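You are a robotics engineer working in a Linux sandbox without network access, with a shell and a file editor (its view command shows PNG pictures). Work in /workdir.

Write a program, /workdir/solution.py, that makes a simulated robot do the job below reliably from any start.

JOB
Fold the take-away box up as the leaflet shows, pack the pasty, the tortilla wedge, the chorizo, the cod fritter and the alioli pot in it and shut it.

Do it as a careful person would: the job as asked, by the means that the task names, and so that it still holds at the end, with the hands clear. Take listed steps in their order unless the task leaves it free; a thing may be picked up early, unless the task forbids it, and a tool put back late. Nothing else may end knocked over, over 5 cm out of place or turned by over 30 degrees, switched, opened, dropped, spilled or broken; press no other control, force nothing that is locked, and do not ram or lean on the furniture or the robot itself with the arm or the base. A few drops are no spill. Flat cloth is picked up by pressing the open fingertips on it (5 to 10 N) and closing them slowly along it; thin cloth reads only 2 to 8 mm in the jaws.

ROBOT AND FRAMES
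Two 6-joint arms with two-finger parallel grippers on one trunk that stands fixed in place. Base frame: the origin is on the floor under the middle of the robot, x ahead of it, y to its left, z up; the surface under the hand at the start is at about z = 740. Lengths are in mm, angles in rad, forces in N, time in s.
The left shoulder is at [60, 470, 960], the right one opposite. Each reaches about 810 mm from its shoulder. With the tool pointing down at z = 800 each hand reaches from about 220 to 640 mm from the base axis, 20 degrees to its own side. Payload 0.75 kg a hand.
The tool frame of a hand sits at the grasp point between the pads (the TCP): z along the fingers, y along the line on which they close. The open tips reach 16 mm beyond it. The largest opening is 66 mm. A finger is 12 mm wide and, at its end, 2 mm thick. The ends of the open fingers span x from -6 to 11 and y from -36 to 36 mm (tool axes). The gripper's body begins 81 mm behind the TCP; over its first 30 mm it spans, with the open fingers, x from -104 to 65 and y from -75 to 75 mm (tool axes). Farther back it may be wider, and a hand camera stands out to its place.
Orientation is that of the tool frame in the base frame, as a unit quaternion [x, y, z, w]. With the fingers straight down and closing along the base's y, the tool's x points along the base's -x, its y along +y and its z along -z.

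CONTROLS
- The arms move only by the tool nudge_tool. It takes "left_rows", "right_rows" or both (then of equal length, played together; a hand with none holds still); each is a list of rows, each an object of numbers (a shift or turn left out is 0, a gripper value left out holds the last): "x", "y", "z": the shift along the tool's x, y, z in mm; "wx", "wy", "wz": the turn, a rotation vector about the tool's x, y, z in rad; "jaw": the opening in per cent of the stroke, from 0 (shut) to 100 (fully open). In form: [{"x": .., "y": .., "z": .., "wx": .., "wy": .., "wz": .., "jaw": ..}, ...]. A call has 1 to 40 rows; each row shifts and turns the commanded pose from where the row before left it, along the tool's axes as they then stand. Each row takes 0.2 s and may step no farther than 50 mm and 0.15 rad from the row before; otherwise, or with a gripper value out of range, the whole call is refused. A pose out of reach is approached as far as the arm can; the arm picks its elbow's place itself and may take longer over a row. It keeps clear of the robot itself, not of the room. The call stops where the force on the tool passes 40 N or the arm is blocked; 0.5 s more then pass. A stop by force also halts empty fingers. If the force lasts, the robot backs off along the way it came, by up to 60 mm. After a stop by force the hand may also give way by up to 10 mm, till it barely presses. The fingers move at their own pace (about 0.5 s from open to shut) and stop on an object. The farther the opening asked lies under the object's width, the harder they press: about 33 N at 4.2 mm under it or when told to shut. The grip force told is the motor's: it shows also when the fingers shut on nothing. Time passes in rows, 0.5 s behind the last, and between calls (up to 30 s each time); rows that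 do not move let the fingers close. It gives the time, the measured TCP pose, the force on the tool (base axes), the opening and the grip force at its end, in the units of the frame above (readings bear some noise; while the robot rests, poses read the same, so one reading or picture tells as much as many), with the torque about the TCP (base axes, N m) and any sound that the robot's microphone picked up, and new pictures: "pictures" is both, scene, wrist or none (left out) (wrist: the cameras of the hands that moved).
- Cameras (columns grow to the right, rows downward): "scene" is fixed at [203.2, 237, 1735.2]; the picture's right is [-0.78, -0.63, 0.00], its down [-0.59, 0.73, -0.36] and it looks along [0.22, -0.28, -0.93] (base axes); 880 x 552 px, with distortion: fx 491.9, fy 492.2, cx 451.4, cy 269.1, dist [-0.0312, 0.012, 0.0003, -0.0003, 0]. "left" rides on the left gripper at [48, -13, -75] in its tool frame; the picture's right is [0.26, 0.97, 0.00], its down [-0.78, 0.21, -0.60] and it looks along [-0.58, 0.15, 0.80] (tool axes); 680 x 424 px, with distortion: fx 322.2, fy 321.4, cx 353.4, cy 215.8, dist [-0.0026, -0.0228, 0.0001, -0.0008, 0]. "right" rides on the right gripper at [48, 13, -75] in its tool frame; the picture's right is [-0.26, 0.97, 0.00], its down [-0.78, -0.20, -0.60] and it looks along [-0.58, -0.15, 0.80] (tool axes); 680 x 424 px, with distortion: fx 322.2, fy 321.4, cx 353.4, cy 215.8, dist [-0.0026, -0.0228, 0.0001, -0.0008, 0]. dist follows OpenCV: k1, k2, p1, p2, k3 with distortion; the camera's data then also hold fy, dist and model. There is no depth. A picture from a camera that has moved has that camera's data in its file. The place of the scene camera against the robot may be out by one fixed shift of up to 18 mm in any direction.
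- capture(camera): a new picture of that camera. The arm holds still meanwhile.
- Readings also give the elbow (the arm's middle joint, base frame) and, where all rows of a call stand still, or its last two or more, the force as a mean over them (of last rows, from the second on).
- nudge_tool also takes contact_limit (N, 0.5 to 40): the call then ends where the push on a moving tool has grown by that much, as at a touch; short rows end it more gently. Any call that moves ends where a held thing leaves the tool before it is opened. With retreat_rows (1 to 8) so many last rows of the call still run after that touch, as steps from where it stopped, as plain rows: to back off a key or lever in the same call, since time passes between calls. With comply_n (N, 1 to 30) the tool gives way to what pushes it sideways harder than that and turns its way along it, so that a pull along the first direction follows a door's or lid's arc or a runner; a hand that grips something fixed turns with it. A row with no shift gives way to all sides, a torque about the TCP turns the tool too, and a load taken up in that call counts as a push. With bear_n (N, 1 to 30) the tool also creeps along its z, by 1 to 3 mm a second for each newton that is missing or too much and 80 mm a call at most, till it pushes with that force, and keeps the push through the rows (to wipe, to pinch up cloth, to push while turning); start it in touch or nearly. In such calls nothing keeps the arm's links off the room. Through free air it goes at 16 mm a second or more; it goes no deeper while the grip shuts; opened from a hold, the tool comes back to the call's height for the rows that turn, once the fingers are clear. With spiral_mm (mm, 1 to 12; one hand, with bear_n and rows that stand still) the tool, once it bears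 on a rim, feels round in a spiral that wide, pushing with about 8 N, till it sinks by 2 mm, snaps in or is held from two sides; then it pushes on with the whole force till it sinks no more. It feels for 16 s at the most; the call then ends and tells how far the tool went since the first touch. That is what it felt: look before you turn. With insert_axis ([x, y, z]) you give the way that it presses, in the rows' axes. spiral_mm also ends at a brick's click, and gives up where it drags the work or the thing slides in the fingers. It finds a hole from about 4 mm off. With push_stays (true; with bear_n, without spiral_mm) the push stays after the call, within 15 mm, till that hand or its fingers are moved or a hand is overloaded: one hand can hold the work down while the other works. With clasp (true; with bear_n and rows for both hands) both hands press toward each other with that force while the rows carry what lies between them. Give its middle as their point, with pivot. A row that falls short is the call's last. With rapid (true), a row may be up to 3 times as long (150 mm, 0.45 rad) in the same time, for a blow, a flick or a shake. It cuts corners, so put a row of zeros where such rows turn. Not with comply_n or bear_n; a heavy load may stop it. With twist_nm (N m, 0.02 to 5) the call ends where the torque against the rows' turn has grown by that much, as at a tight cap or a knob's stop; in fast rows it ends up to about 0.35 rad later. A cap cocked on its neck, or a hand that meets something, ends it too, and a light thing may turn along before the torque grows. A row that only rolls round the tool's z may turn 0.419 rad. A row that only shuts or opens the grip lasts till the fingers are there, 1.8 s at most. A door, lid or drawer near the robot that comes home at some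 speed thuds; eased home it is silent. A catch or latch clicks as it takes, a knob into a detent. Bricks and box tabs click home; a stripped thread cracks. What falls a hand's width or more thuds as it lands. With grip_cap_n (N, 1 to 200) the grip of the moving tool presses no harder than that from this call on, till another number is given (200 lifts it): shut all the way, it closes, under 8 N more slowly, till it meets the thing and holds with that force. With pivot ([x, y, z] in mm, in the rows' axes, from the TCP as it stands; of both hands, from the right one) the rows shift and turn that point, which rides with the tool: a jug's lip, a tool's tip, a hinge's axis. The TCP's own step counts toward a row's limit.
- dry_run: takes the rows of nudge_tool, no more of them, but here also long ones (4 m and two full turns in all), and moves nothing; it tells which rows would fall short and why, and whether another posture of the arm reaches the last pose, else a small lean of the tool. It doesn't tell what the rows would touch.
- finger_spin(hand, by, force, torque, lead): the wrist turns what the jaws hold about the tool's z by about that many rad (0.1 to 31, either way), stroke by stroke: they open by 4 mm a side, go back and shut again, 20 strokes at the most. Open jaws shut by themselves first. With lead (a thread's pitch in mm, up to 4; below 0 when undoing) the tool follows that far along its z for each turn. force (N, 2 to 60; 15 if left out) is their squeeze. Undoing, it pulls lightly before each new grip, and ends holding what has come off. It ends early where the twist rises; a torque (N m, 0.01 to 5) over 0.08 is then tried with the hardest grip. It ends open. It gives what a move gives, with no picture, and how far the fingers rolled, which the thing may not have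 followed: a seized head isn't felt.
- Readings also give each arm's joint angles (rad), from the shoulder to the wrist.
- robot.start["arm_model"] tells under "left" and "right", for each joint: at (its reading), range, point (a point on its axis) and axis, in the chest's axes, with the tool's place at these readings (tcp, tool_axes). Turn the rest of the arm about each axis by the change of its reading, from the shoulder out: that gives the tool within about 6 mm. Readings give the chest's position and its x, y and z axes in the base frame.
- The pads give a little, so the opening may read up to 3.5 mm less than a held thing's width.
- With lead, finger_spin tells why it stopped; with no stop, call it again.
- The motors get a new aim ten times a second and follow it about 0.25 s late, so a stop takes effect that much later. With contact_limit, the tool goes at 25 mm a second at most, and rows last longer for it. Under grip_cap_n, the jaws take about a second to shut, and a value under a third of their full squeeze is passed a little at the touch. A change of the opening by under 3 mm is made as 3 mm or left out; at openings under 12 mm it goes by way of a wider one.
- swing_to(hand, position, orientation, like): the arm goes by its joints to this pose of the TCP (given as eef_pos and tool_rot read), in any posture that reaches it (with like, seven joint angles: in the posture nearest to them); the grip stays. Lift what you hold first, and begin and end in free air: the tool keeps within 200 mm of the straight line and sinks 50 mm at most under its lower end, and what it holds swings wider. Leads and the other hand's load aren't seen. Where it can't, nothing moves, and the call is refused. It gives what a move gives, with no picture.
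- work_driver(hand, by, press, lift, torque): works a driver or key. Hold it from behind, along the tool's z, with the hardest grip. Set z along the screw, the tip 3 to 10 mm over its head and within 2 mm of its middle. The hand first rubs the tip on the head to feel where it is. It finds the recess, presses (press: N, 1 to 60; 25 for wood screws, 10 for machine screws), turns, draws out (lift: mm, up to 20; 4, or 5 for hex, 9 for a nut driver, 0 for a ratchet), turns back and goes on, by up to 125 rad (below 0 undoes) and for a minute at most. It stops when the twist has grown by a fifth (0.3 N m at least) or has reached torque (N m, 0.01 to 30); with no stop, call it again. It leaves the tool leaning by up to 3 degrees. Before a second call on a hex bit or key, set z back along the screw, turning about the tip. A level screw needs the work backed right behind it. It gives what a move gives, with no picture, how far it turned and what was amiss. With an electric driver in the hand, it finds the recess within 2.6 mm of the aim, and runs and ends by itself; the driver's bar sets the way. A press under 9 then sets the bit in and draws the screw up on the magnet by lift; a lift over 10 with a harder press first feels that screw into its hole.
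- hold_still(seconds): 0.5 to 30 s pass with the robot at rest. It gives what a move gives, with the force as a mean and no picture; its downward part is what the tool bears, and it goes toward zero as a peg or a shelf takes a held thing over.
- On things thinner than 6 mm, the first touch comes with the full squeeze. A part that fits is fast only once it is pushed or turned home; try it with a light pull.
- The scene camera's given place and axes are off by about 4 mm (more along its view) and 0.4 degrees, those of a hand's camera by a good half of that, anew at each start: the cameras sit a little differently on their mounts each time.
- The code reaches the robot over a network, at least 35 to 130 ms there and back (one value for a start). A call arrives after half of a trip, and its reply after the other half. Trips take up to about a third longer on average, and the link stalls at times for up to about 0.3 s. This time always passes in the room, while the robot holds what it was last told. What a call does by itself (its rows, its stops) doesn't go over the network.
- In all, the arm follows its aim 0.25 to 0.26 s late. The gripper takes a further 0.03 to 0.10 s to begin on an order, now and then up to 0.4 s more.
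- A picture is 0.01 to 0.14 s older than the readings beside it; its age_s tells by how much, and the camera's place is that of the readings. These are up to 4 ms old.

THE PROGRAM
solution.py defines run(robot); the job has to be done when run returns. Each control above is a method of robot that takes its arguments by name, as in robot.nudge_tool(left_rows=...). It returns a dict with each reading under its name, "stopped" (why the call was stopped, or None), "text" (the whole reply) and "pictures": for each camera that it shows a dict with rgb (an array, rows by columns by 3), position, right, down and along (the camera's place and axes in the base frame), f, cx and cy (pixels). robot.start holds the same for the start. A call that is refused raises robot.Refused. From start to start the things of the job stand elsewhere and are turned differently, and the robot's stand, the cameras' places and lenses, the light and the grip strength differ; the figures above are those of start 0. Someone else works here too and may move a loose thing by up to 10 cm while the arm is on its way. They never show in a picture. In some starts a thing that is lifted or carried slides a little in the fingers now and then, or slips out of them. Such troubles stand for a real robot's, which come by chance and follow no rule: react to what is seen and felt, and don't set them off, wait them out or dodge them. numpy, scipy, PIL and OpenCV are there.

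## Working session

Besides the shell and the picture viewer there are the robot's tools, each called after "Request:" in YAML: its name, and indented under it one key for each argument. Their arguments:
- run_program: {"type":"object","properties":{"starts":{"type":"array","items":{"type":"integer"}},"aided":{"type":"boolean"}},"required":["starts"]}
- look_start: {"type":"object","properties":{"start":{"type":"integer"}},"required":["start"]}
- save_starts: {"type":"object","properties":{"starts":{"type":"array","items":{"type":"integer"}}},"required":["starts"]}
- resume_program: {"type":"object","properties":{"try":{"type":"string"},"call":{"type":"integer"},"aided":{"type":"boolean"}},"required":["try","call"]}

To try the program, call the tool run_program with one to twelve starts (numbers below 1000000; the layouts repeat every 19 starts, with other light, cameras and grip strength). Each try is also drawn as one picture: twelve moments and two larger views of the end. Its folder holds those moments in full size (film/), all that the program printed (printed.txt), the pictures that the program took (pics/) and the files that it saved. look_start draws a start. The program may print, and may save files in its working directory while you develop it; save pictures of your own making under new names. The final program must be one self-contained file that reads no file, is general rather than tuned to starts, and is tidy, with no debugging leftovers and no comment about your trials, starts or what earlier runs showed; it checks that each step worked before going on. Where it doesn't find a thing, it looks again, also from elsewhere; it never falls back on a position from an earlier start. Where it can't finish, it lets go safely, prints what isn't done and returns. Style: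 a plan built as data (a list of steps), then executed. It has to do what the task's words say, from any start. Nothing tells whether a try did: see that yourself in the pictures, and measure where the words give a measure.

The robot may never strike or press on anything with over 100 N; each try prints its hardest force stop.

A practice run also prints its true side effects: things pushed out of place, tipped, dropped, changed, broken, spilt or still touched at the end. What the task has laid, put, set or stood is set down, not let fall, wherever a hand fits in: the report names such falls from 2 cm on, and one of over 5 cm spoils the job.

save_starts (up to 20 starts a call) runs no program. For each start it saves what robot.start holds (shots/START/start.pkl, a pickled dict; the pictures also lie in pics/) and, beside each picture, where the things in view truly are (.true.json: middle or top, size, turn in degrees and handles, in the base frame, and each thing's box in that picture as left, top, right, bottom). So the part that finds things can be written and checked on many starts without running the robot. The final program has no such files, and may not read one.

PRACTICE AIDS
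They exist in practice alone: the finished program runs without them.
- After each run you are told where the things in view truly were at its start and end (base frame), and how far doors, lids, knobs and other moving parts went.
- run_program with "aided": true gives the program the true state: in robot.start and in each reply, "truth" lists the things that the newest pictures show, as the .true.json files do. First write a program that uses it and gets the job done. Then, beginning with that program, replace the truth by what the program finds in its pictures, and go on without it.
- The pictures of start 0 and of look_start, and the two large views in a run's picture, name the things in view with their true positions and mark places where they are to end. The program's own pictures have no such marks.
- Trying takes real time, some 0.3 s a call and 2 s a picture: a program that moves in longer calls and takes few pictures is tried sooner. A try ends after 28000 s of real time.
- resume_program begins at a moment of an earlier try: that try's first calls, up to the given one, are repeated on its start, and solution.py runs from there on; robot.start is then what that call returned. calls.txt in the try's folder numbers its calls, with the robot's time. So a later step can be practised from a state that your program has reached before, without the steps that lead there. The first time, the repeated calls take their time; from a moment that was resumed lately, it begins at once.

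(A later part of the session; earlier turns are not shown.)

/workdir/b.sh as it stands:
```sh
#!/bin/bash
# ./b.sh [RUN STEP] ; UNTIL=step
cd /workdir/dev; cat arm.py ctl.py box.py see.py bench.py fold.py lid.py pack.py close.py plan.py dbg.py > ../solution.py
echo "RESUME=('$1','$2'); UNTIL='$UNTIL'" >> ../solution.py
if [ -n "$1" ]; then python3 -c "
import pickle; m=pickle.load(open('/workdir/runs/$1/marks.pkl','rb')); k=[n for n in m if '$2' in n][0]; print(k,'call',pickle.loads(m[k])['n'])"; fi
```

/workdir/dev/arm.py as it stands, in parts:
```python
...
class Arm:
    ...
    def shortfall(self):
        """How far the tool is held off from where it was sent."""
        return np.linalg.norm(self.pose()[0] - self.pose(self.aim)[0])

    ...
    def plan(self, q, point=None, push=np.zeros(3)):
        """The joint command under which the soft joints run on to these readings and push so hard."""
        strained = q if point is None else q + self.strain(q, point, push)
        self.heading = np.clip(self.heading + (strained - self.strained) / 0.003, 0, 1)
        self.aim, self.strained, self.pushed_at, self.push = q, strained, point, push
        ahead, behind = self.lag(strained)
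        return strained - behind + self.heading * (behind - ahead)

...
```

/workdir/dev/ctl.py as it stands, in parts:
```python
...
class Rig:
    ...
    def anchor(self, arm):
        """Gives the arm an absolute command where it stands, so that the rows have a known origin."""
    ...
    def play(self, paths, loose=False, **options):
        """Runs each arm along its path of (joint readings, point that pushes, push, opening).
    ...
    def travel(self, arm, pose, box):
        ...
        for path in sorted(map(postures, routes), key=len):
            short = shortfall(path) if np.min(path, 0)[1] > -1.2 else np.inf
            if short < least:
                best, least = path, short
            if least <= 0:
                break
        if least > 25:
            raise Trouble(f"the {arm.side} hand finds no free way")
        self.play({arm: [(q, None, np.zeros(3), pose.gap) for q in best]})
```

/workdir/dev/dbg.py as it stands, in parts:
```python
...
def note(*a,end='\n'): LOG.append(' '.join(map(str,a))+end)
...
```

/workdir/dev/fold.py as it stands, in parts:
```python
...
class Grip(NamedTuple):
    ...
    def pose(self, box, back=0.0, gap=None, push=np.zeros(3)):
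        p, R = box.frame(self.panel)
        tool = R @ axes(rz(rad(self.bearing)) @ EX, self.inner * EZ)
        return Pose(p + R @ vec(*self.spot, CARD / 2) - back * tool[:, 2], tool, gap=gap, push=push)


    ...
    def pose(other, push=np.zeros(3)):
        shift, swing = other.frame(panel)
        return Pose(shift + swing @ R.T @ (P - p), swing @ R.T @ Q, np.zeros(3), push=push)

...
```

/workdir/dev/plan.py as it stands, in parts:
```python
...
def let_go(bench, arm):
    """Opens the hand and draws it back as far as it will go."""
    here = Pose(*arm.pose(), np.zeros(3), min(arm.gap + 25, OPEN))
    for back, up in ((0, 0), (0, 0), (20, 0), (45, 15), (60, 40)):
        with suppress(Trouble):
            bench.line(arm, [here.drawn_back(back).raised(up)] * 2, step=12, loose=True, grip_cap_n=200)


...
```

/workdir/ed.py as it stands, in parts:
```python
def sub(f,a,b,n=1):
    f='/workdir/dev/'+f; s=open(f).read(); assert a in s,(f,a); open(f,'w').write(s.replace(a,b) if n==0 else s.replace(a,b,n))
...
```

View /tmp/a.png

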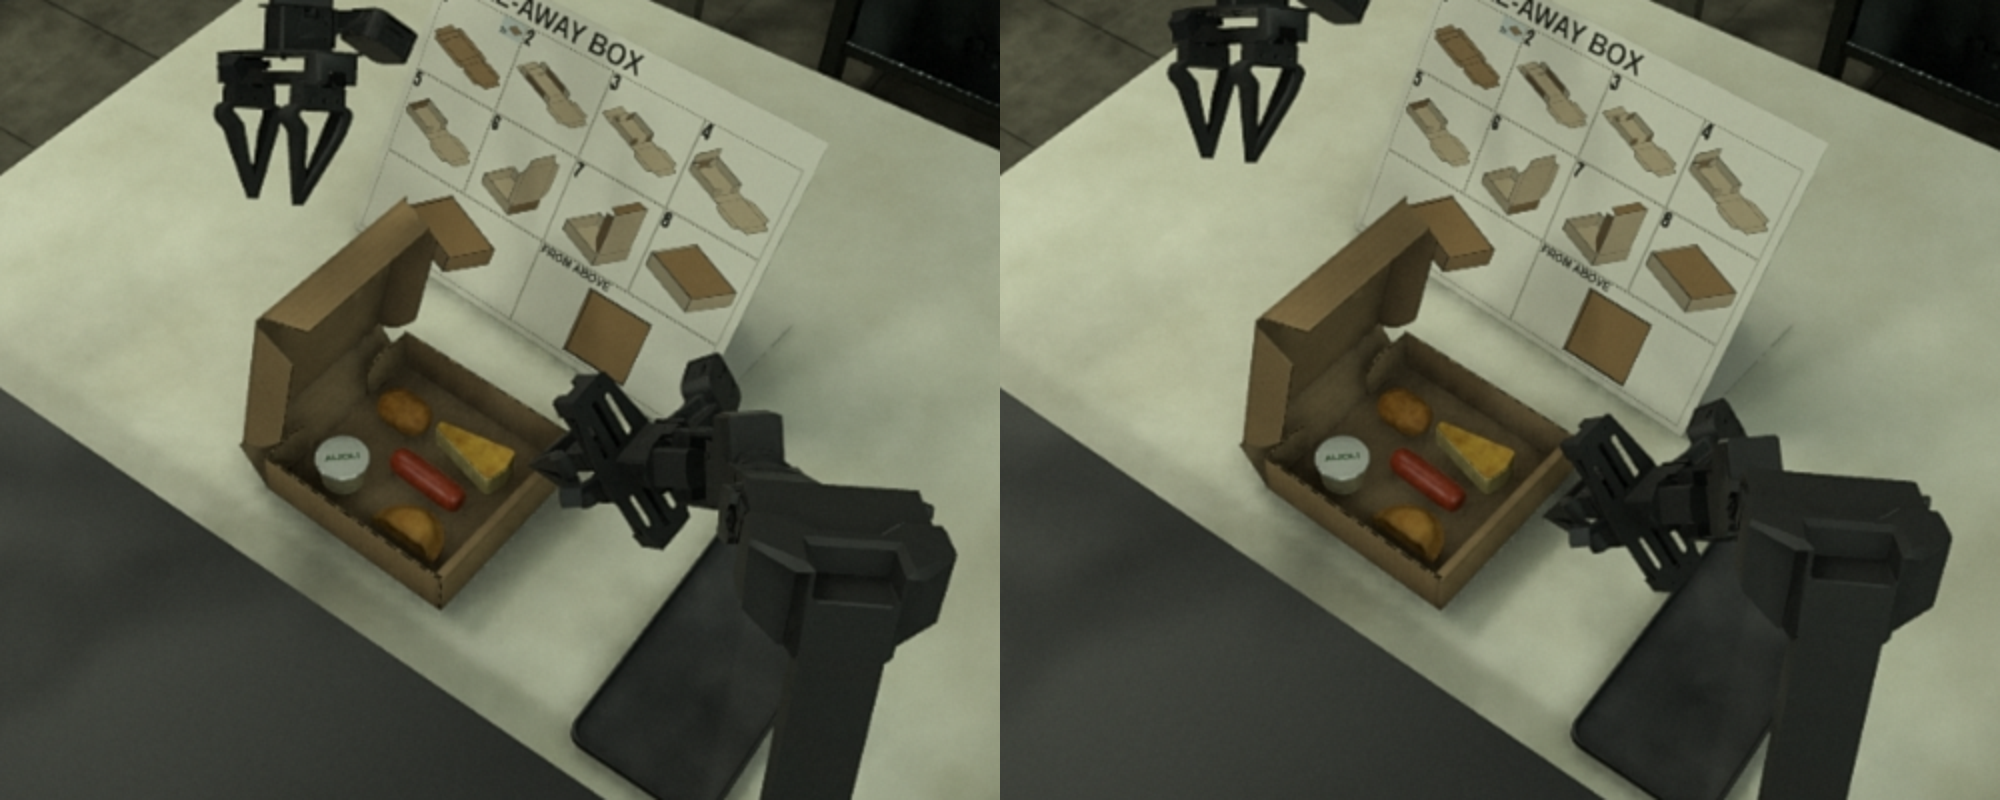

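```bash
cd /workdir; cat > solution.py <<'EOF'
def run(robot):
    r=robot.start
    print({k:v for k,v in r.items() if k not in('pictures','truth','text','arm_model') and 'left' not in k and 'chest' not in k})
    for _ in range(2):
        r=robot.nudge_tool(left_rows=[{}]*3)
        print({k:v for k,v in r.items() if k not in('pictures','truth','text','arm_model') and 'left' not in k and 'chest' not in k and 'joint' not in k})
EOF
```

```text
(no output)
```

Request:
resume_program:
  try: "100_start301"
  call: 425

```text
start 301: the program ran to its end; ended at 1189 s after 2 calls; force stops 0; side effects: tapas box lid is still touched; picture: runs/107_start301/film.png
truly, at the start (base frame, mm): take-away box middle [419.0, 214.0, 741.0], turned 169.0 degrees; pasty middle [278.0, -305.0, 754.0], turned -86.0 degrees; take-away box inside top [419.0, 212.0, 743.0], turned 169.0 degrees; tortilla wedge middle [340.0, -305.0, 757.0], turned -90.0 degrees; chorizo middle [402.0, -305.0, 756.0], turned -96.0 degrees; cod fritter middle [460.0, -305.0, 758.0], turned -82.0 degrees; alioli pot middle [522.0, -305.0, 759.0], turned -90.0 degrees; take-away box back wall middle [396.0, 90.0, 741.0], turned to -0.0 degrees (shut 90.0, open 0.0); take-away box lid middle [374.0, -29.0, 741.0], turned to 0.0 degrees (shut 90.0, open 0.0); take-away box right back ear middle [278.0, 113.0, 741.0], turned to 0.0 degrees (shut 90.0, open 0.0); take-away box right lid wing middle [265.0, -11.0, 741.0], turned to 0.0 degrees (shut 90.0, open 0.0); take-away box left back ear middle [515.0, 68.0, 741.0], turned to 0.0 degrees (shut 90.0, open 0.0); take-away box left lid wing middle [483.0, -52.0, 741.0], turned to 0.0 degrees (shut 90.0, open 0.0); take-away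 box right side middle [301.0, 236.0, 741.0], turned to 0.0 degrees (shut 90.0, open 0.0); black order tray middle [400.0, -305.0, 746.0], turned -90.0 degrees; take-away box lid flap middle [353.0, -143.0, 741.0], turned to 0.0 degrees (shut 90.0, open 0.0)
truly, at the end (base frame, mm): take-away box middle [377.0, 16.0, 741.0], turned -2.0 degrees; pasty middle [330.0, -15.0, 753.0], turned -93.0 degrees; take-away box back wall middle [382.0, 119.0, 766.0], turned to 86.3 degrees (shut 90.0, open 0.0); take-away box lid flap middle [374.0, -74.0, 808.0], turned to 87.7 degrees (shut 90.0, open 0.0); take-away box wall top middle [373.0, -83.0, 789.0], turned to 93.9 degrees (shut 90.0, open 0.0); take-away box front wall middle [373.0, -86.0, 766.0], turned to 89.4 degrees (shut 90.0, open 0.0); take-away box lid middle [378.0, 26.0, 808.0], turned to 82.3 degrees (shut 90.0, open 0.0); take-away box right lid wing middle [469.0, 15.0, 791.0], turned to 91.0 degrees (shut 90.0, open 0.0); take-away box left lid wing middle [287.0, 22.0, 791.0], turned to 94.6 degrees (shut 90.0, open 0.0); take-away box left side middle [281.0, 20.0, 766.0], turned to 89.6 degrees (shut 90.0, open 0.0); black order tray middle [400.0, -305.0, 746.0], turned -90.0 degrees; box leaflet middle [673.0, 43.0, 873.0], turned -94.0 degrees
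truly, parts that move: take-away box back wall turns from 90 (shut) to 0 (open) degrees: -0 at the start, -0 to 86.3 on the way, 86.3 at the end; take-away box lid turns from 90 (shut) to 0 (open) degrees: 0 at the start, 0 to 82.5 on the way, 82.3 at the end; take-away box right back ear turns from 90 (shut) to 0 (open) degrees: 0 at the start, 0 to 0 on the way, 0 at the end; take-away box right lid wing turns from 90 (shut) to 0 (open) degrees: 0 at the start, 0 to 91 on the way, 91 at the end; take-away box left back ear turns from 90 (shut) to 0 (open) degrees: 0 at the start, 0 to 0 on the way, 0 at the end; take-away box left lid wing turns from 90 (shut) to 0 (open) degrees: 0 at the start, 0 to 94.6 on the way, 94.6 at the end; take-away box right side turns from 90 (shut) to 0 (open) degrees: 0 at the start, 0 to 0 on the way, 0 at the end; take-away box lid flap turns from 90 (shut) to 0 (open) degrees: 0 at the start, 0 to 87.7 on the way, 87.7 at the end
{'stopped': None, 't': 1185.8, 'right_eef_pos': [376.3, -49.7, 831.3], 'right_tool_rot': [0.02, 0.997, 0.069, 0.011], 'right_wrist_force': [-2.9, -2.7, 40.2], 'right_moment': [1.21, 0.52, 0.23], 'right_finger_gap': 65.7, 'right_gripper_force': 0.1, 'right_joint angles': [0.901, 0.665, 0.0, 1.358, 0.079, 1.0, 0.901], 'right_elbow': [203.9, -287.8, 1159.9], "right joints allow a turn about the tool's z of": [2.094, -3.84]}
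{'stopped': None, 't': 1187.6, 'right_eef_pos': [377.0, -49.1, 831.7], 'right_tool_rot': [0.018, 0.997, 0.07, 0.012], 'right_wrist_force': [3.3, 4.6, 2.1], 'right_mean force': [3.57, 4.74, 1.65], 'right_moment': [-0.11, 0.12, 0.05], 'right_finger_gap': 65.9, 'right_gripper_force': 0.1, 'right_elbow': [203.9, -289.1, 1159.9]}
{'stopped': None, 't': 1188.8, 'right_eef_pos': [377.0, -49.1, 831.7], 'right_tool_rot': [0.018, 0.997, 0.07, 0.012], 'right_wrist_force': [3.5, 5.0, 1.6], 'right_mean force': [3.68, 4.94, 1.54], 'right_moment': [-0.12, 0.06, 0.08], 'right_finger_gap': 65.9, 'right_gripper_force': 0.1, 'right_elbow': [203.9, -289.1, 1159.9]}
```

```bash
cd /workdir; python3 - <<'EOF'
from ed import *
sub('dev/ctl.py','''        self.play({arm: [(q, None, np.zeros(3), pose.gap) for q in best]})
''','''        self.play({arm: [(q, None, np.zeros(3), pose.gap) for q in best]})
        note(f'  [short {arm.shortfall():.0f}]' if arm.shortfall() > 6 else '', end='')
        if arm.shortfall() > 12:  # an overloaded arm drops its command even where no call is stopped
            self.anchor(arm)
            self.play({arm: [(goal, None, np.zeros(3), pose.gap)] * 2})
''')
sub('dev/plan.py','''    """Opens the hand and draws it back as far as it will go."""
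''','''    """Opens the hand and draws it back as far as it will go."""
    with suppress(Trouble):
        bench.anchor(arm)
''')
EOF
cat ed.py; sed -n '/^def roll_over/,/^def raise_back/p' dev/fold.py; sed -n '/def take_command/,/def shortfall/p' dev/arm.py
```

```text
def sub(f,a,b,n=1):
    f='/workdir/dev/'+f; s=open(f).read(); assert a in s,(f,a); open(f,'w').write(s.replace(a,b) if n==0 else s.replace(a,b,n))
def between(f,a,b,new):
    f='/workdir/dev/'+f; s=open(f).read(); i=s.index(a); j=s.index(b,i) if b else len(s); open(f,'w').write(s[:i]+new+s[j:])
def roll_over(bench):
    """The outer finger stands the front wall up and backs it, while the inner one rolls the liner down inside."""
    arm = bench.left
    box, _ = bring(bench, 400, 300)

    def outer(wall, height):
        return box.folded({"front": wall}).place((0, 101.5 + height, 0), "front")

    def tool(lean):
        return box.R @ axes(rx(-rad(lean)) @ -EZ, EY)

    def behind(wall, push=0):
        return Pose(outer(wall, 49) + np.interp(wall, (30, 90), (9, 10)) * tool(4)[:, 2], tool(4), fingertip(1, OPEN), OPEN,
                    -push * (box.R[:, 1] + 0.25 * EZ))

    def astride(wall, depth, lean, gap, down, inward):
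        return Pose(outer(wall, 48 - depth), tool(lean), fingertip(1, gap), gap, -inward * box.R[:, 1] - down * EZ)

    def swung(y, z, lean, down, inward, gap=None):
        width = (103 - y) * np.cos(rad(lean)) + max(-lean - 5.5, 0) * 0.017 * (49.5 - z)
        return Pose(box.place((0, y, z)), tool(lean), fingertip(-1, width), width if gap is None else gap,
                    -inward * box.R[:, 1] - down * EZ)

    def follow(make, keys):
        for a, b in zip(keys, keys[1:]):
            poses = sweep(make, [a, b], (3, 3, 6, 5, 4, 4)) if make is astride else [make(*v) for v in np.linspace(a, b, 5)[1:]]
            bench.line(arm, poses, loose=True); say(str(b))

    start = box.folds["front"]
    ready = behind(start)._replace(point=behind(start).point + 8 * box.R[:, 1])
    bench.travel(arm, ready.raised(70), box)
    bench.line(arm, [ready] + [behind(w, 7 * min((w - start) / 30, 1)) for w in steps(start, 80)], step=12); say('A')
    follow(astride, [(80, 8, 4, OPEN, 2, 7), (80, 8, 52, OPEN, 2, 7), (80, 8, 52, 42, 2, 6), (77, 8, 10, 42, 7, 2),
                     (90, 8, 10, 42, 7, 12), (90, 8, 40, 50, 2, 12), (90, 9, 10, 48, 5, 10)])
    keys = [(55.5, 47, 10, 5, 10), (58, 34, 2, 12, 8), (62, 26, -4, 16, 7), (68, 21, -7, 14, 6), (73, 14, -7, 12, 6), (74, 4, -7, 12, 6)]
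    for a, b in zip(keys, keys[1:]):
        follow(swung, [a, b])
        if arm.gap > swung(*b).gap + 5:  # squeezing on would fold the wrong crease
            raise Trouble("the liner is wedged in the jaws")
    follow(swung, [keys[-1], (82, 4, -7, 2, 4), (93, 4, -7, 0, 3)])
    for down, inward in ((0, 3), (-4, -3), (0, -7), (-6, 0)):
        bench.line(arm, [swung(93, 4, -7, down, inward, gap=0)] * 6, loose=True); say('E')
        if closed := arm.gap < 12:
            break
    bench.line(arm, [Pose(box.place((0, 98.5, z)), tool(0), gap=30 if closed else OPEN) for z in (11, 11, 11, 11, 90)], loose=True); say('out')
    bench.box = box.folded({**front(90, 80, 100), "near side": 89, "far side": 89} if closed else front(55, 80, 45))


def latch(bench):
    """Pinches wall and liner together and draws them down till the tabs have clicked into the floor."""
    arm, box = bench.left, bench.box

    def at(z, gap, down=0):
        return Pose(box.place((0, 98.3, z)), box.R @ axes(rx(rad(3)) @ -EZ, EY), gap=gap, push=-down * EZ)

    bench.travel(arm, at(90, 30), box)
    bench.line(arm, [at(12, 30)], step=12)
    for force in (15, 19, 13, 25, 16):
        if bench.clicks >= 2:
            break
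        for cap in (6, force):
            bench.line(arm, [at(12, 0)] * 7, grip_cap_n=cap, loose=True); say(f'cap{cap}')
        bench.call("hold_still", seconds=3)
        bench.line(arm, [at(12, 0, 12)] * 5, loose=True); say('down')
        bench.line(arm, [at(12, 30)] * 4, grip_cap_n=200, loose=True); say('open')
    bench.line(arm, [at(90, 30)])
    if bench.clicks < 2:
        raise Trouble("the tabs have not clicked")
    bench.box = box.folded({**front(90, 83, 97), "near front ear": 90, "far front ear": 90})
    def take_command(self, q):
        """Notes a joint command that was reached by other means than a known path."""
        ahead, behind = self.lag(q)
        self.command, self.aim, self.strained, self.pushed_at, self.push = q, self.q, self.q, None, np.zeros(3)
        self.heading = np.clip((behind - (self.q - q)) / (behind - ahead), 0, 1)

    def step(self, command):
        """The shift and turn from the present command to this one, in the tool's axes."""
        (p, R), (P, Q) = self.forward(self.command), self.forward(command)
        return R.T @ (P - p), turn_vector(R.T @ Q)

    def row(self, command, gap):
        row = dict(zip(("x", "y", "z", "wx", "wy", "wz"), map(float, np.concatenate(self.step(command)))))
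        if gap is not None:
            row["jaw"] = float(np.clip(gap / OPEN * 100, 0, 100))
        self.command = command
        return rowTraceback (most recent call last):
  File "<stdin>", line 2, in <module>
  File "/workdir/ed.py", line 2, in sub
    f='/workdir/dev/'+f; s=open(f).read(); assert a in s,(f,a); open(f,'w').write(s.replace(a,b) if n==0 else s.replace(a,b,n))
                           ~~~~^^^
FileNotFoundError: [Errno 2] No such file or directory: '/workdir/dev/dev/ctl.py'
```

```bash
cd /workdir; python3 - <<'EOF'
from ed import *
sub('ctl.py','''        self.play({arm: [(q, None, np.zeros(3), pose.gap) for q in best]})
''','''        self.play({arm: [(q, None, np.zeros(3), pose.gap) for q in best]})
        note(f'  [short {arm.shortfall():.0f}]' if arm.shortfall() > 6 else '', end='')
        if arm.shortfall() > 12:  # an overloaded arm drops its command even where no call is stopped
            self.anchor(arm)
            self.play({arm: [(goal, None, np.zeros(3), pose.gap)] * 2})
''')
sub('plan.py','''    """Opens the hand and draws it back as far as it will go."""
''','''    """Opens the hand and draws it back as far as it will go."""
    with suppress(Trouble):
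        bench.anchor(arm)
''')
EOF
./b.sh; cd dev; timeout 500 python3 fake.py 3 4 | tail -5
```

```text
3 | fold the far wing | l jump 0.17 reach 520 q4 0.54 lim 0.30 room 6 rows 123 | 0.1s
4 | fold the far wing | l jump 0.17 reach 519 q4 0.54 lim 0.31 room 6 rows 123 | 0.1s
```

Request:
run_program:
  starts: [320,321,322,323,324,325,326,327,328,329,330,331]
  aided: true

```text
start 320: the program ran to its end; ended at 1067 s after 417 calls; force stops 0; side effects: tortilla wedge was let fall 3 cm into its place; picture: runs/108_start320/film.png
truly, at the start (base frame, mm): take-away box middle [420.0, 213.0, 741.0], turned 169.0 degrees; pasty middle [278.0, -305.0, 754.0], turned -86.0 degrees; take-away box inside top [419.0, 212.0, 743.0], turned 169.0 degrees; tortilla wedge middle [340.0, -305.0, 757.0], turned -90.0 degrees; chorizo middle [402.0, -305.0, 756.0], turned -96.0 degrees; cod fritter middle [460.0, -305.0, 758.0], turned -82.0 degrees; alioli pot middle [522.0, -305.0, 759.0], turned -90.0 degrees; take-away box right back ear middle [278.0, 113.0, 741.0], turned to 0.0 degrees (shut 90.0, open 0.0); take-away box right lid wing middle [265.0, -11.0, 741.0], turned to 0.0 degrees (shut 90.0, open 0.0); take-away box back wall middle [396.0, 90.0, 741.0], turned to -0.0 degrees (shut 90.0, open 0.0); take-away box lid middle [374.0, -29.0, 741.0], turned to 0.0 degrees (shut 90.0, open 0.0); black order tray middle [400.0, -305.0, 746.0], turned -90.0 degrees; take-away box lid flap middle [353.0, -143.0, 741.0], turned to 0.0 degrees (shut 90.0, open 0.0); take-away box right side middle [301.0, 236.0, 741.0], turned to 0.0 degrees (shut 90.0, open 0.0); take-away box left lid wing middle [483.0, -52.0, 741.0], turned to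 0.0 degrees (shut 90.0, open 0.0); take-away box left back ear middle [515.0, 68.0, 741.0], turned to 0.0 degrees (shut 90.0, open 0.0)
truly, at the end (base frame, mm): take-away box middle [382.0, 20.0, 741.0], turned -2.0 degrees; pasty middle [332.0, -17.0, 753.0], turned -91.0 degrees; take-away box inside top [382.0, 22.0, 743.0], turned -2.0 degrees; tortilla wedge middle [361.0, -252.0, 764.0], turned -68.0 degrees; chorizo middle [407.0, -305.0, 756.0], turned -96.0 degrees; cod fritter middle [465.0, -305.0, 758.0], turned -82.0 degrees; alioli pot middle [527.0, -305.0, 759.0], turned -90.0 degrees; take-away box lid flap middle [390.0, 311.0, 894.0], turned to 69.9 degrees (shut 90.0, open 0.0); take-away box wall top middle [379.0, -78.0, 790.0], turned to 80.6 degrees (shut 90.0, open 0.0); take-away box left lid wing middle [298.0, 236.0, 831.0], turned to 96.0 degrees (shut 90.0, open 0.0); take-away box right lid wing middle [480.0, 231.0, 831.0], turned to 90.4 degrees (shut 90.0, open 0.0); take-away box lid middle [388.0, 243.0, 815.0], turned to 24.4 degrees (shut 90.0, open 0.0); take-away box left side middle [285.0, 23.0, 766.0], turned to 88.7 degrees (shut 90.0, open 0.0); take-away box inner wall middle [379.0, -75.0, 767.0], turned to 98.4 degrees (shut 90.0, open 0.0); take-away box front wall middle [379.0, -82.0, 766.0], turned to 89.5 degrees (shut 90.0, open 0.0); take-away box right front ear middle [447.0, -80.0, 766.0], turned to 89.6 degrees (shut 90.0, open 0.0)
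truly, parts that move: take-away box right back ear turns from 90 (shut) to 0 (open) degrees: 0 at the start, -9.7 to 155 on the way, 87.7 at the end; take-away box right lid wing turns from 90 (shut) to 0 (open) degrees: 0 at the start, 0 to 157.3 on the way, 90.4 at the end; take-away box back wall turns from 90 (shut) to 0 (open) degrees: -0 at the start, -0.1 to 47.3 on the way, 14.7 at the end; take-away box lid turns from 90 (shut) to 0 (open) degrees: 0 at the start, 0 to 57.7 on the way, 24.4 at the end; take-away box lid flap turns from 90 (shut) to 0 (open) degrees: 0 at the start, -13.2 to 123.7 on the way, 69.9 at the end; take-away box right side turns from 90 (shut) to 0 (open) degrees: 0 at the start, 0 to 140.5 on the way, 88.7 at the end; take-away box left lid wing turns from 90 (shut) to 0 (open) degrees: 0 at the start, 0 to 161.7 on the way, 96 at the end; take-away box left back ear turns from 90 (shut) to 0 (open) degrees: 0 at the start, -0.9 to 143.9 on the way, 82.4 at the end
Trying to pack the tortilla wedge: stopped in row 9 (right hand): the held thing left the tool; the commanded pose is now the measured one.
Trying to pack the tortilla wedge: the tortilla wedge is not to be seen.
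Trying to pack the tortilla wedge: the tortilla wedge is not to be seen.
Trying to pack the tortilla wedge: the tortilla wedge is not to be seen.
pack the tortilla wedge | stopped in row 9 (right hand): the held thing left the tool; t; the tortilla wedge is not to be seen; the tortilla wedge is not to be seen; the tortilla wedge is not to be seen;
GAVE UP
real 1872 s

start 321: the program ran to its end; ended at 1168 s after 420 calls; force stops 0; side effects: none; picture: runs/108_start321/film.png
truly, at the start (base frame, mm): take-away box middle [506.0, 210.0, 741.0], turned -179.0 degrees; pasty middle [328.0, -305.0, 754.0], turned -86.0 degrees; take-away box inside top [506.0, 208.0, 743.0], turned -179.0 degrees; tortilla wedge middle [390.0, -305.0, 757.0], turned -90.0 degrees; chorizo middle [452.0, -305.0, 756.0], turned -96.0 degrees; cod fritter middle [510.0, -305.0, 758.0], turned -82.0 degrees; alioli pot middle [572.0, -305.0, 759.0], turned -90.0 degrees; take-away box right back ear middle [387.0, 83.0, 741.0], turned to 0.0 degrees (shut 90.0, open 0.0); black order tray middle [450.0, -305.0, 746.0], turned -90.0 degrees; take-away box right lid wing middle [399.0, -41.0, 741.0], turned to 0.0 degrees (shut 90.0, open 0.0); take-away box right side middle [386.0, 208.0, 741.0], turned to 0.0 degrees (shut 90.0, open 0.0); take-away box back wall middle [508.0, 84.0, 741.0], turned to -0.0 degrees (shut 90.0, open 0.0); take-away box lid flap middle [511.0, -153.0, 741.0], turned to 0.0 degrees (shut 90.0, open 0.0); take-away box lid middle [509.0, -37.0, 741.0], turned to 0.0 degrees (shut 90.0, open 0.0); take-away box right front ear middle [384.0, 335.0, 741.0], turned to -0.0 degrees (shut 90.0, open 0.0); take-away box left back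 ear middle [628.0, 86.0, 741.0], turned to 0.0 degrees (shut 90.0, open 0.0)
truly, at the end (base frame, mm): take-away box middle [372.0, 19.0, 741.0], turned -2.0 degrees; take-away box inside top [372.0, 21.0, 743.0], turned -2.0 degrees; black order tray middle [450.0, -305.0, 746.0], turned -90.0 degrees; take-away box lid middle [372.0, 26.0, 789.0], turned to 92.8 degrees (shut 90.0, open 0.0); take-away box back wall middle [376.0, 121.0, 766.0], turned to 87.4 degrees (shut 90.0, open 0.0); take-away box left lid wing middle [283.0, 26.0, 770.0], turned to 97.1 degrees (shut 90.0, open 0.0); take-away box left side middle [276.0, 22.0, 766.0], turned to 89.5 degrees (shut 90.0, open 0.0); take-away box right lid wing middle [464.0, 20.0, 770.0], turned to 92.1 degrees (shut 90.0, open 0.0); take-away box right side middle [469.0, 16.0, 766.0], turned to 89.5 degrees (shut 90.0, open 0.0); take-away box wall top middle [369.0, -80.0, 790.0], turned to 80.9 degrees (shut 90.0, open 0.0); take-away box lid flap middle [369.0, -71.0, 769.0], turned to 86.8 degrees (shut 90.0, open 0.0); take-away box inner wall middle [369.0, -76.0, 767.0], turned to 98.1 degrees (shut 90.0, open 0.0); take-away box front wall middle [369.0, -83.0, 766.0], turned to 89.5 degrees (shut 90.0, open 0.0); burger press plunger middle [610.0, -720.0, 1042.0], slid to -0.0 (shut 0.0, open 85.0)
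truly, parts that move: take-away box right back ear turns from 90 (shut) to 0 (open) degrees: 0 at the start, -6.7 to 148.5 on the way, 89.4 at the end; take-away box right lid wing turns from 90 (shut) to 0 (open) degrees: 0 at the start, -0.2 to 172 on the way, 92.1 at the end; take-away box right side turns from 90 (shut) to 0 (open) degrees: 0 at the start, 0 to 138.9 on the way, 89.5 at the end; take-away box back wall turns from 90 (shut) to 0 (open) degrees: -0 at the start, -0.4 to 90.5 on the way, 87.4 at the end; take-away box lid flap turns from 90 (shut) to 0 (open) degrees: 0 at the start, -9.5 to 136.3 on the way, 86.8 at the end; take-away box lid turns from 90 (shut) to 0 (open) degrees: 0 at the start, 0 to 92.8 on the way, 92.8 at the end; take-away box right front ear turns from 90 (shut) to 0 (open) degrees: -0 at the start, -6.5 to 154.8 on the way, 89.6 at the end; take-away box left back ear turns from 90 (shut) to 0 (open) degrees: 0 at the start, -1 to 146.9 on the way, 89.4 at the end
ALL DONE
real 2093 s

start 322: the program ran to its end; ended at 1147 s after 416 calls; force stops 0; side effects: none; picture: runs/108_start322/film.png
truly, at the start (base frame, mm): take-away box middle [491.0, 247.0, 741.0], turned -178.0 degrees; pasty middle [328.0, -255.0, 754.0], turned -86.0 degrees; take-away box inside top [491.0, 246.0, 743.0], turned -178.0 degrees; tortilla wedge middle [390.0, -255.0, 757.0], turned -90.0 degrees; chorizo middle [452.0, -255.0, 756.0], turned -96.0 degrees; cod fritter middle [510.0, -255.0, 758.0], turned -82.0 degrees; alioli pot middle [572.0, -255.0, 759.0], turned -90.0 degrees; take-away box right lid wing middle [387.0, -5.0, 741.0], turned to 0.0 degrees (shut 90.0, open 0.0); black order tray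 middle [450.0, -255.0, 746.0], turned -90.0 degrees; take-away box right back ear middle [374.0, 119.0, 741.0], turned to 0.0 degrees (shut 90.0, open 0.0); take-away box lid middle [498.0, 1.0, 741.0], turned to 0.0 degrees (shut 90.0, open 0.0); take-away box lid flap middle [501.0, -115.0, 741.0], turned to 0.0 degrees (shut 90.0, open 0.0); take-away box back wall middle [495.0, 122.0, 741.0], turned to -0.0 degrees (shut 90.0, open 0.0); take-away box right side middle [370.0, 244.0, 741.0], turned to 0.0 degrees (shut 90.0, open 0.0); take-away box left lid wing middle [609.0, 1.0, 741.0], turned to 0.0 degrees (shut 90.0, open 0.0)
truly, at the end (base frame, mm): take-away box middle [376.0, 18.0, 741.0], turned -2.0 degrees; take-away box inside top [376.0, 20.0, 743.0], turned -2.0 degrees; take-away box lid middle [376.0, 25.0, 789.0], turned to 92.9 degrees (shut 90.0, open 0.0); take-away box back wall middle [380.0, 121.0, 766.0], turned to 87.4 degrees (shut 90.0, open 0.0); black order tray middle [448.0, -255.0, 746.0], turned -90.0 degrees; take-away box left lid wing middle [284.0, 26.0, 770.0], turned to 88.6 degrees (shut 90.0, open 0.0); take-away box left side middle [279.0, 22.0, 766.0], turned to 89.5 degrees (shut 90.0, open 0.0); take-away box right lid wing middle [466.0, 18.0, 770.0], turned to 95.2 degrees (shut 90.0, open 0.0); take-away box right side middle [473.0, 14.0, 766.0], turned to 89.5 degrees (shut 90.0, open 0.0); take-away box wall top middle [372.0, -80.0, 790.0], turned to 80.6 degrees (shut 90.0, open 0.0); take-away box lid flap middle [372.0, -72.0, 769.0], turned to 86.8 degrees (shut 90.0, open 0.0); take-away box inner wall middle [372.0, -77.0, 767.0], turned to 98.4 degrees (shut 90.0, open 0.0); take-away box front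 wall middle [372.0, -84.0, 766.0], turned to 89.5 degrees (shut 90.0, open 0.0)
truly, parts that move: take-away box right lid wing turns from 90 (shut) to 0 (open) degrees: 0 at the start, 0 to 161.6 on the way, 95.2 at the end; take-away box right back ear turns from 90 (shut) to 0 (open) degrees: 0 at the start, -6.8 to 148.6 on the way, 89.4 at the end; take-away box lid turns from 90 (shut) to 0 (open) degrees: 0 at the start, 0 to 92.9 on the way, 92.9 at the end; take-away box lid flap turns from 90 (shut) to 0 (open) degrees: 0 at the start, -8.6 to 135.6 on the way, 86.8 at the end; take-away box back wall turns from 90 (shut) to 0 (open) degrees: -0 at the start, -0.3 to 90.5 on the way, 87.4 at the end; take-away box right side turns from 90 (shut) to 0 (open) degrees: 0 at the start, 0 to 139.1 on the way, 89.5 at the end; take-away box left lid wing turns from 90 (shut) to 0 (open) degrees: 0 at the start, -0.1 to 165.6 on the way, 88.6 at the end; take-away box right front ear turns from 90 (shut) to 0 (open) degrees: -0 at the start, -6.8 to 155.2 on the way, 89.6 at the end
ALL DONE
real 2021 s

start 323: the program ran to its end; ended at 1172 s after 421 calls; force stops 0; side effects: none; picture: runs/108_start323/film.png
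truly, at the start (base frame, mm): take-away box middle [458.0, 229.0, 741.0], turned 180.0 degrees; pasty middle [328.0, -305.0, 754.0], turned -86.0 degrees; take-away box inside top [458.0, 227.0, 743.0], turned 180.0 degrees; tortilla wedge middle [390.0, -305.0, 757.0], turned -90.0 degrees; chorizo middle [452.0, -305.0, 756.0], turned -96.0 degrees; cod fritter middle [510.0, -305.0, 758.0], turned -82.0 degrees; alioli pot middle [572.0, -305.0, 759.0], turned -90.0 degrees; take-away box right back ear middle [338.0, 104.0, 741.0], turned to 0.0 degrees (shut 90.0, open 0.0); take-away box right lid wing middle [347.0, -20.0, 741.0], turned to 0.0 degrees (shut 90.0, open 0.0); take-away box back wall middle [458.0, 103.0, 741.0], turned to -0.0 degrees (shut 90.0, open 0.0); take-away box right side middle [338.0, 229.0, 741.0], turned to 0.0 degrees (shut 90.0, open 0.0); take-away box lid middle [458.0, -17.0, 741.0], turned to 0.0 degrees (shut 90.0, open 0.0); black order tray middle [450.0, -305.0, 746.0], turned -90.0 degrees; take-away box left back ear middle [579.0, 104.0, 741.0], turned to 0.0 degrees (shut 90.0, open 0.0); take-away box lid flap middle [458.0, -133.0, 741.0], turned to 0.0 degrees (shut 90.0, open 0.0); take-away box left lid wing middle [569.0, -21.0, 741.0], turned to 0.0 degrees (shut 90.0, open 0.0)
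truly, at the end (base frame, mm): take-away box middle [373.0, 19.0, 741.0], turned -2.0 degrees; take-away box inside top [373.0, 21.0, 743.0], turned -2.0 degrees; black order tray middle [450.0, -305.0, 746.0], turned -90.0 degrees; take-away box back wall middle [376.0, 122.0, 766.0], turned to 88.3 degrees (shut 90.0, open 0.0); take-away box lid middle [373.0, 26.0, 786.0], turned to 93.6 degrees (shut 90.0, open 0.0); take-away box left lid wing middle [282.0, 26.0, 767.0], turned to 92.0 degrees (shut 90.0, open 0.0); take-away box left side middle [276.0, 23.0, 766.0], turned to 89.5 degrees (shut 90.0, open 0.0); take-away box right lid wing middle [464.0, 20.0, 767.0], turned to 93.6 degrees (shut 90.0, open 0.0); take-away box right side middle [470.0, 16.0, 766.0], turned to 89.5 degrees (shut 90.0, open 0.0); take-away box wall top middle [370.0, -79.0, 790.0], turned to 81.1 degrees (shut 90.0, open 0.0); take-away box inner wall middle [370.0, -75.0, 767.0], turned to 97.9 degrees (shut 90.0, open 0.0); take-away box front wall middle [370.0, -82.0, 766.0], turned to 89.5 degrees (shut 90.0, open 0.0); box leaflet middle [738.0, 71.0, 873.0], turned -93.0 degrees
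truly, parts that move: take-away box right back ear turns from 90 (shut) to 0 (open) degrees: 0 at the start, -9.1 to 150.6 on the way, 90.1 at the end; take-away box right lid wing turns from 90 (shut) to 0 (open) degrees: 0 at the start, -0.3 to 158.5 on the way, 93.6 at the end; take-away box back wall turns from 90 (shut) to 0 (open) degrees: -0 at the start, -0.4 to 90.5 on the way, 88.3 at the end; take-away box right side turns from 90 (shut) to 0 (open) degrees: 0 at the start, 0 to 140.3 on the way, 89.5 at the end; take-away box lid turns from 90 (shut) to 0 (open) degrees: 0 at the start, 0 to 93.6 on the way, 93.6 at the end; take-away box left back ear turns from 90 (shut) to 0 (open) degrees: 0 at the start, -1 to 145.4 on the way, 90 at the end; take-away box lid flap turns from 90 (shut) to 0 (open) degrees: 0 at the start, -10 to 136 on the way, 86.3 at the end; take-away box left lid wing turns from 90 (shut) to 0 (open) degrees: 0 at the start, 0 to 160.3 on the way, 92 at the end
ALL DONE
real 2087 s

start 324: the program ran to its end; ended at 1163 s after 414 calls; force stops 0; side effects: none; picture: runs/108_start324/film.png
truly, at the start (base frame, mm): take-away box middle [506.0, 265.0, 741.0], turned 179.0 degrees; pasty middle [378.0, -255.0, 754.0], turned -86.0 degrees; take-away box inside top [506.0, 263.0, 743.0], turned 179.0 degrees; tortilla wedge middle [440.0, -255.0, 757.0], turned -90.0 degrees; chorizo middle [502.0, -255.0, 756.0], turned -96.0 degrees; cod fritter middle [560.0, -255.0, 758.0], turned -82.0 degrees; alioli pot middle [622.0, -255.0, 759.0], turned -90.0 degrees; take-away box right back ear middle [383.0, 142.0, 741.0], turned to 0.0 degrees (shut 90.0, open 0.0); take-away box right lid wing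 middle [391.0, 17.0, 741.0], turned to 0.0 degrees (shut 90.0, open 0.0); take-away box back wall middle [504.0, 139.0, 741.0], turned to -0.0 degrees (shut 90.0, open 0.0); take-away box lid middle [502.0, 19.0, 741.0], turned to 0.0 degrees (shut 90.0, open 0.0); take-away box right side middle [385.0, 267.0, 741.0], turned to 0.0 degrees (shut 90.0, open 0.0); black order tray middle [500.0, -255.0, 746.0], turned -90.0 degrees; take-away box lid flap middle [500.0, -97.0, 741.0], turned to 0.0 degrees (shut 90.0, open 0.0); take-away box left lid wing middle [613.0, 13.0, 741.0], turned to 0.0 degrees (shut 90.0, open 0.0); take-away box left back ear middle [624.0, 138.0, 741.0], turned to 0.0 degrees (shut 90.0, open 0.0)
truly, at the end (base frame, mm): take-away box middle [382.0, 21.0, 741.0], turned -1.0 degrees; take-away box lid middle [383.0, 28.0, 789.0], turned to 93.1 degrees (shut 90.0, open 0.0); take-away box back wall middle [384.0, 124.0, 766.0], turned to 87.4 degrees (shut 90.0, open 0.0); take-away box left lid wing middle [290.0, 26.0, 770.0], turned to 89.7 degrees (shut 90.0, open 0.0); black order tray middle [500.0, -255.0, 746.0], turned -90.0 degrees; take-away box left side middle [286.0, 23.0, 766.0], turned to 89.5 degrees (shut 90.0, open 0.0); take-away box right lid wing middle [474.0, 23.0, 770.0], turned to 90.2 degrees (shut 90.0, open 0.0); take-away box right side middle [479.0, 19.0, 766.0], turned to 89.5 degrees (shut 90.0, open 0.0); take-away box wall top middle [381.0, -78.0, 790.0], turned to 81.0 degrees (shut 90.0, open 0.0); take-away box lid flap middle [381.0, -69.0, 768.0], turned to 86.6 degrees (shut 90.0, open 0.0); take-away box inner wall middle [381.0, -74.0, 767.0], turned to 98.1 degrees (shut 90.0, open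 0.0); take-away box front wall middle [381.0, -81.0, 766.0], turned to 89.5 degrees (shut 90.0, open 0.0)
truly, parts that move: take-away box right back ear turns from 90 (shut) to 0 (open) degrees: 0 at the start, -8.4 to 155.1 on the way, 89.4 at the end; take-away box right lid wing turns from 90 (shut) to 0 (open) degrees: 0 at the start, 0 to 157.3 on the way, 90.2 at the end; take-away box back wall turns from 90 (shut) to 0 (open) degrees: -0 at the start, -0.1 to 90.5 on the way, 87.4 at the end; take-away box lid turns from 90 (shut) to 0 (open) degrees: 0 at the start, 0 to 93.1 on the way, 93.1 at the end; take-away box right side turns from 90 (shut) to 0 (open) degrees: 0 at the start, 0 to 139.9 on the way, 89.5 at the end; take-away box lid flap turns from 90 (shut) to 0 (open) degrees: 0 at the start, -9.2 to 136.1 on the way, 86.6 at the end; take-away box left lid wing turns from 90 (shut) to 0 (open) degrees: 0 at the start, -0.1 to 159.3 on the way, 89.7 at the end; take-away box left back ear turns from 90 (shut) to 0 (open) degrees: 0 at the start, -0.9 to 145.9 on the way, 89.4 at the end
ALL DONE
real 2061 s

start 325: the program ran to its end; ended at 1116 s after 416 calls; force stops 0; side effects: none; picture: runs/108_start325/film.png
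truly, at the start (base frame, mm): take-away box middle [540.0, 314.0, 741.0], turned 167.0 degrees; pasty middle [378.0, -205.0, 754.0], turned -86.0 degrees; take-away box inside top [539.0, 313.0, 743.0], turned 167.0 degrees; tortilla wedge middle [440.0, -205.0, 757.0], turned -90.0 degrees; chorizo middle [502.0, -205.0, 756.0], turned -96.0 degrees; cod fritter middle [560.0, -205.0, 758.0], turned -82.0 degrees; alioli pot middle [622.0, -205.0, 759.0], turned -90.0 degrees; black order tray middle [500.0, -205.0, 746.0], turned -90.0 degrees; take-away box lid flap middle [457.0, -39.0, 741.0], turned to 0.0 degrees (shut 90.0, open 0.0); take-away box right lid wing middle [375.0, 96.0, 741.0], turned to 0.0 degrees (shut 90.0, open 0.0); take-away box right back ear middle [394.0, 220.0, 741.0], turned to 0.0 degrees (shut 90.0, open 0.0); take-away box lid middle [484.0, 74.0, 741.0], turned to 0.0 degrees (shut 90.0, open 0.0); take-away box back wall middle [511.0, 192.0, 741.0], turned to -0.0 degrees (shut 90.0, open 0.0); take-away box right side middle [422.0, 342.0, 741.0], turned to 0.0 degrees (shut 90.0, open 0.0); take-away box left lid wing middle [591.0, 46.0, 741.0], turned to 0.0 degrees (shut 90.0, open 0.0)
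truly, at the end (base frame, mm): take-away box middle [379.0, 19.0, 741.0], turned -2.0 degrees; take-away box lid middle [380.0, 26.0, 790.0], turned to 92.3 degrees (shut 90.0, open 0.0); take-away box back wall middle [382.0, 122.0, 766.0], turned to 87.4 degrees (shut 90.0, open 0.0); take-away box left lid wing middle [289.0, 25.0, 771.0], turned to 94.9 degrees (shut 90.0, open 0.0); take-away box left side middle [283.0, 22.0, 766.0], turned to 89.5 degrees (shut 90.0, open 0.0); take-away box right lid wing middle [471.0, 20.0, 771.0], turned to 91.3 degrees (shut 90.0, open 0.0); take-away box right side middle [476.0, 16.0, 766.0], turned to 89.5 degrees (shut 90.0, open 0.0); black order tray middle [495.0, -205.0, 746.0], turned -90.0 degrees; take-away box wall top middle [377.0, -80.0, 790.0], turned to 80.9 degrees (shut 90.0, open 0.0); burger press plunger middle [660.0, -620.0, 1042.0], slid to -0.0 (shut 0.0, open 85.0); take-away box lid flap middle [377.0, -71.0, 771.0], turned to 87.3 degrees (shut 90.0, open 0.0); take-away box inner wall middle [377.0, -76.0, 767.0], turned to 98.1 degrees (shut 90.0, open 0.0); take-away box front wall middle [377.0, -83.0, 766.0], turned to 89.5 degrees (shut 90.0, open 0.0)
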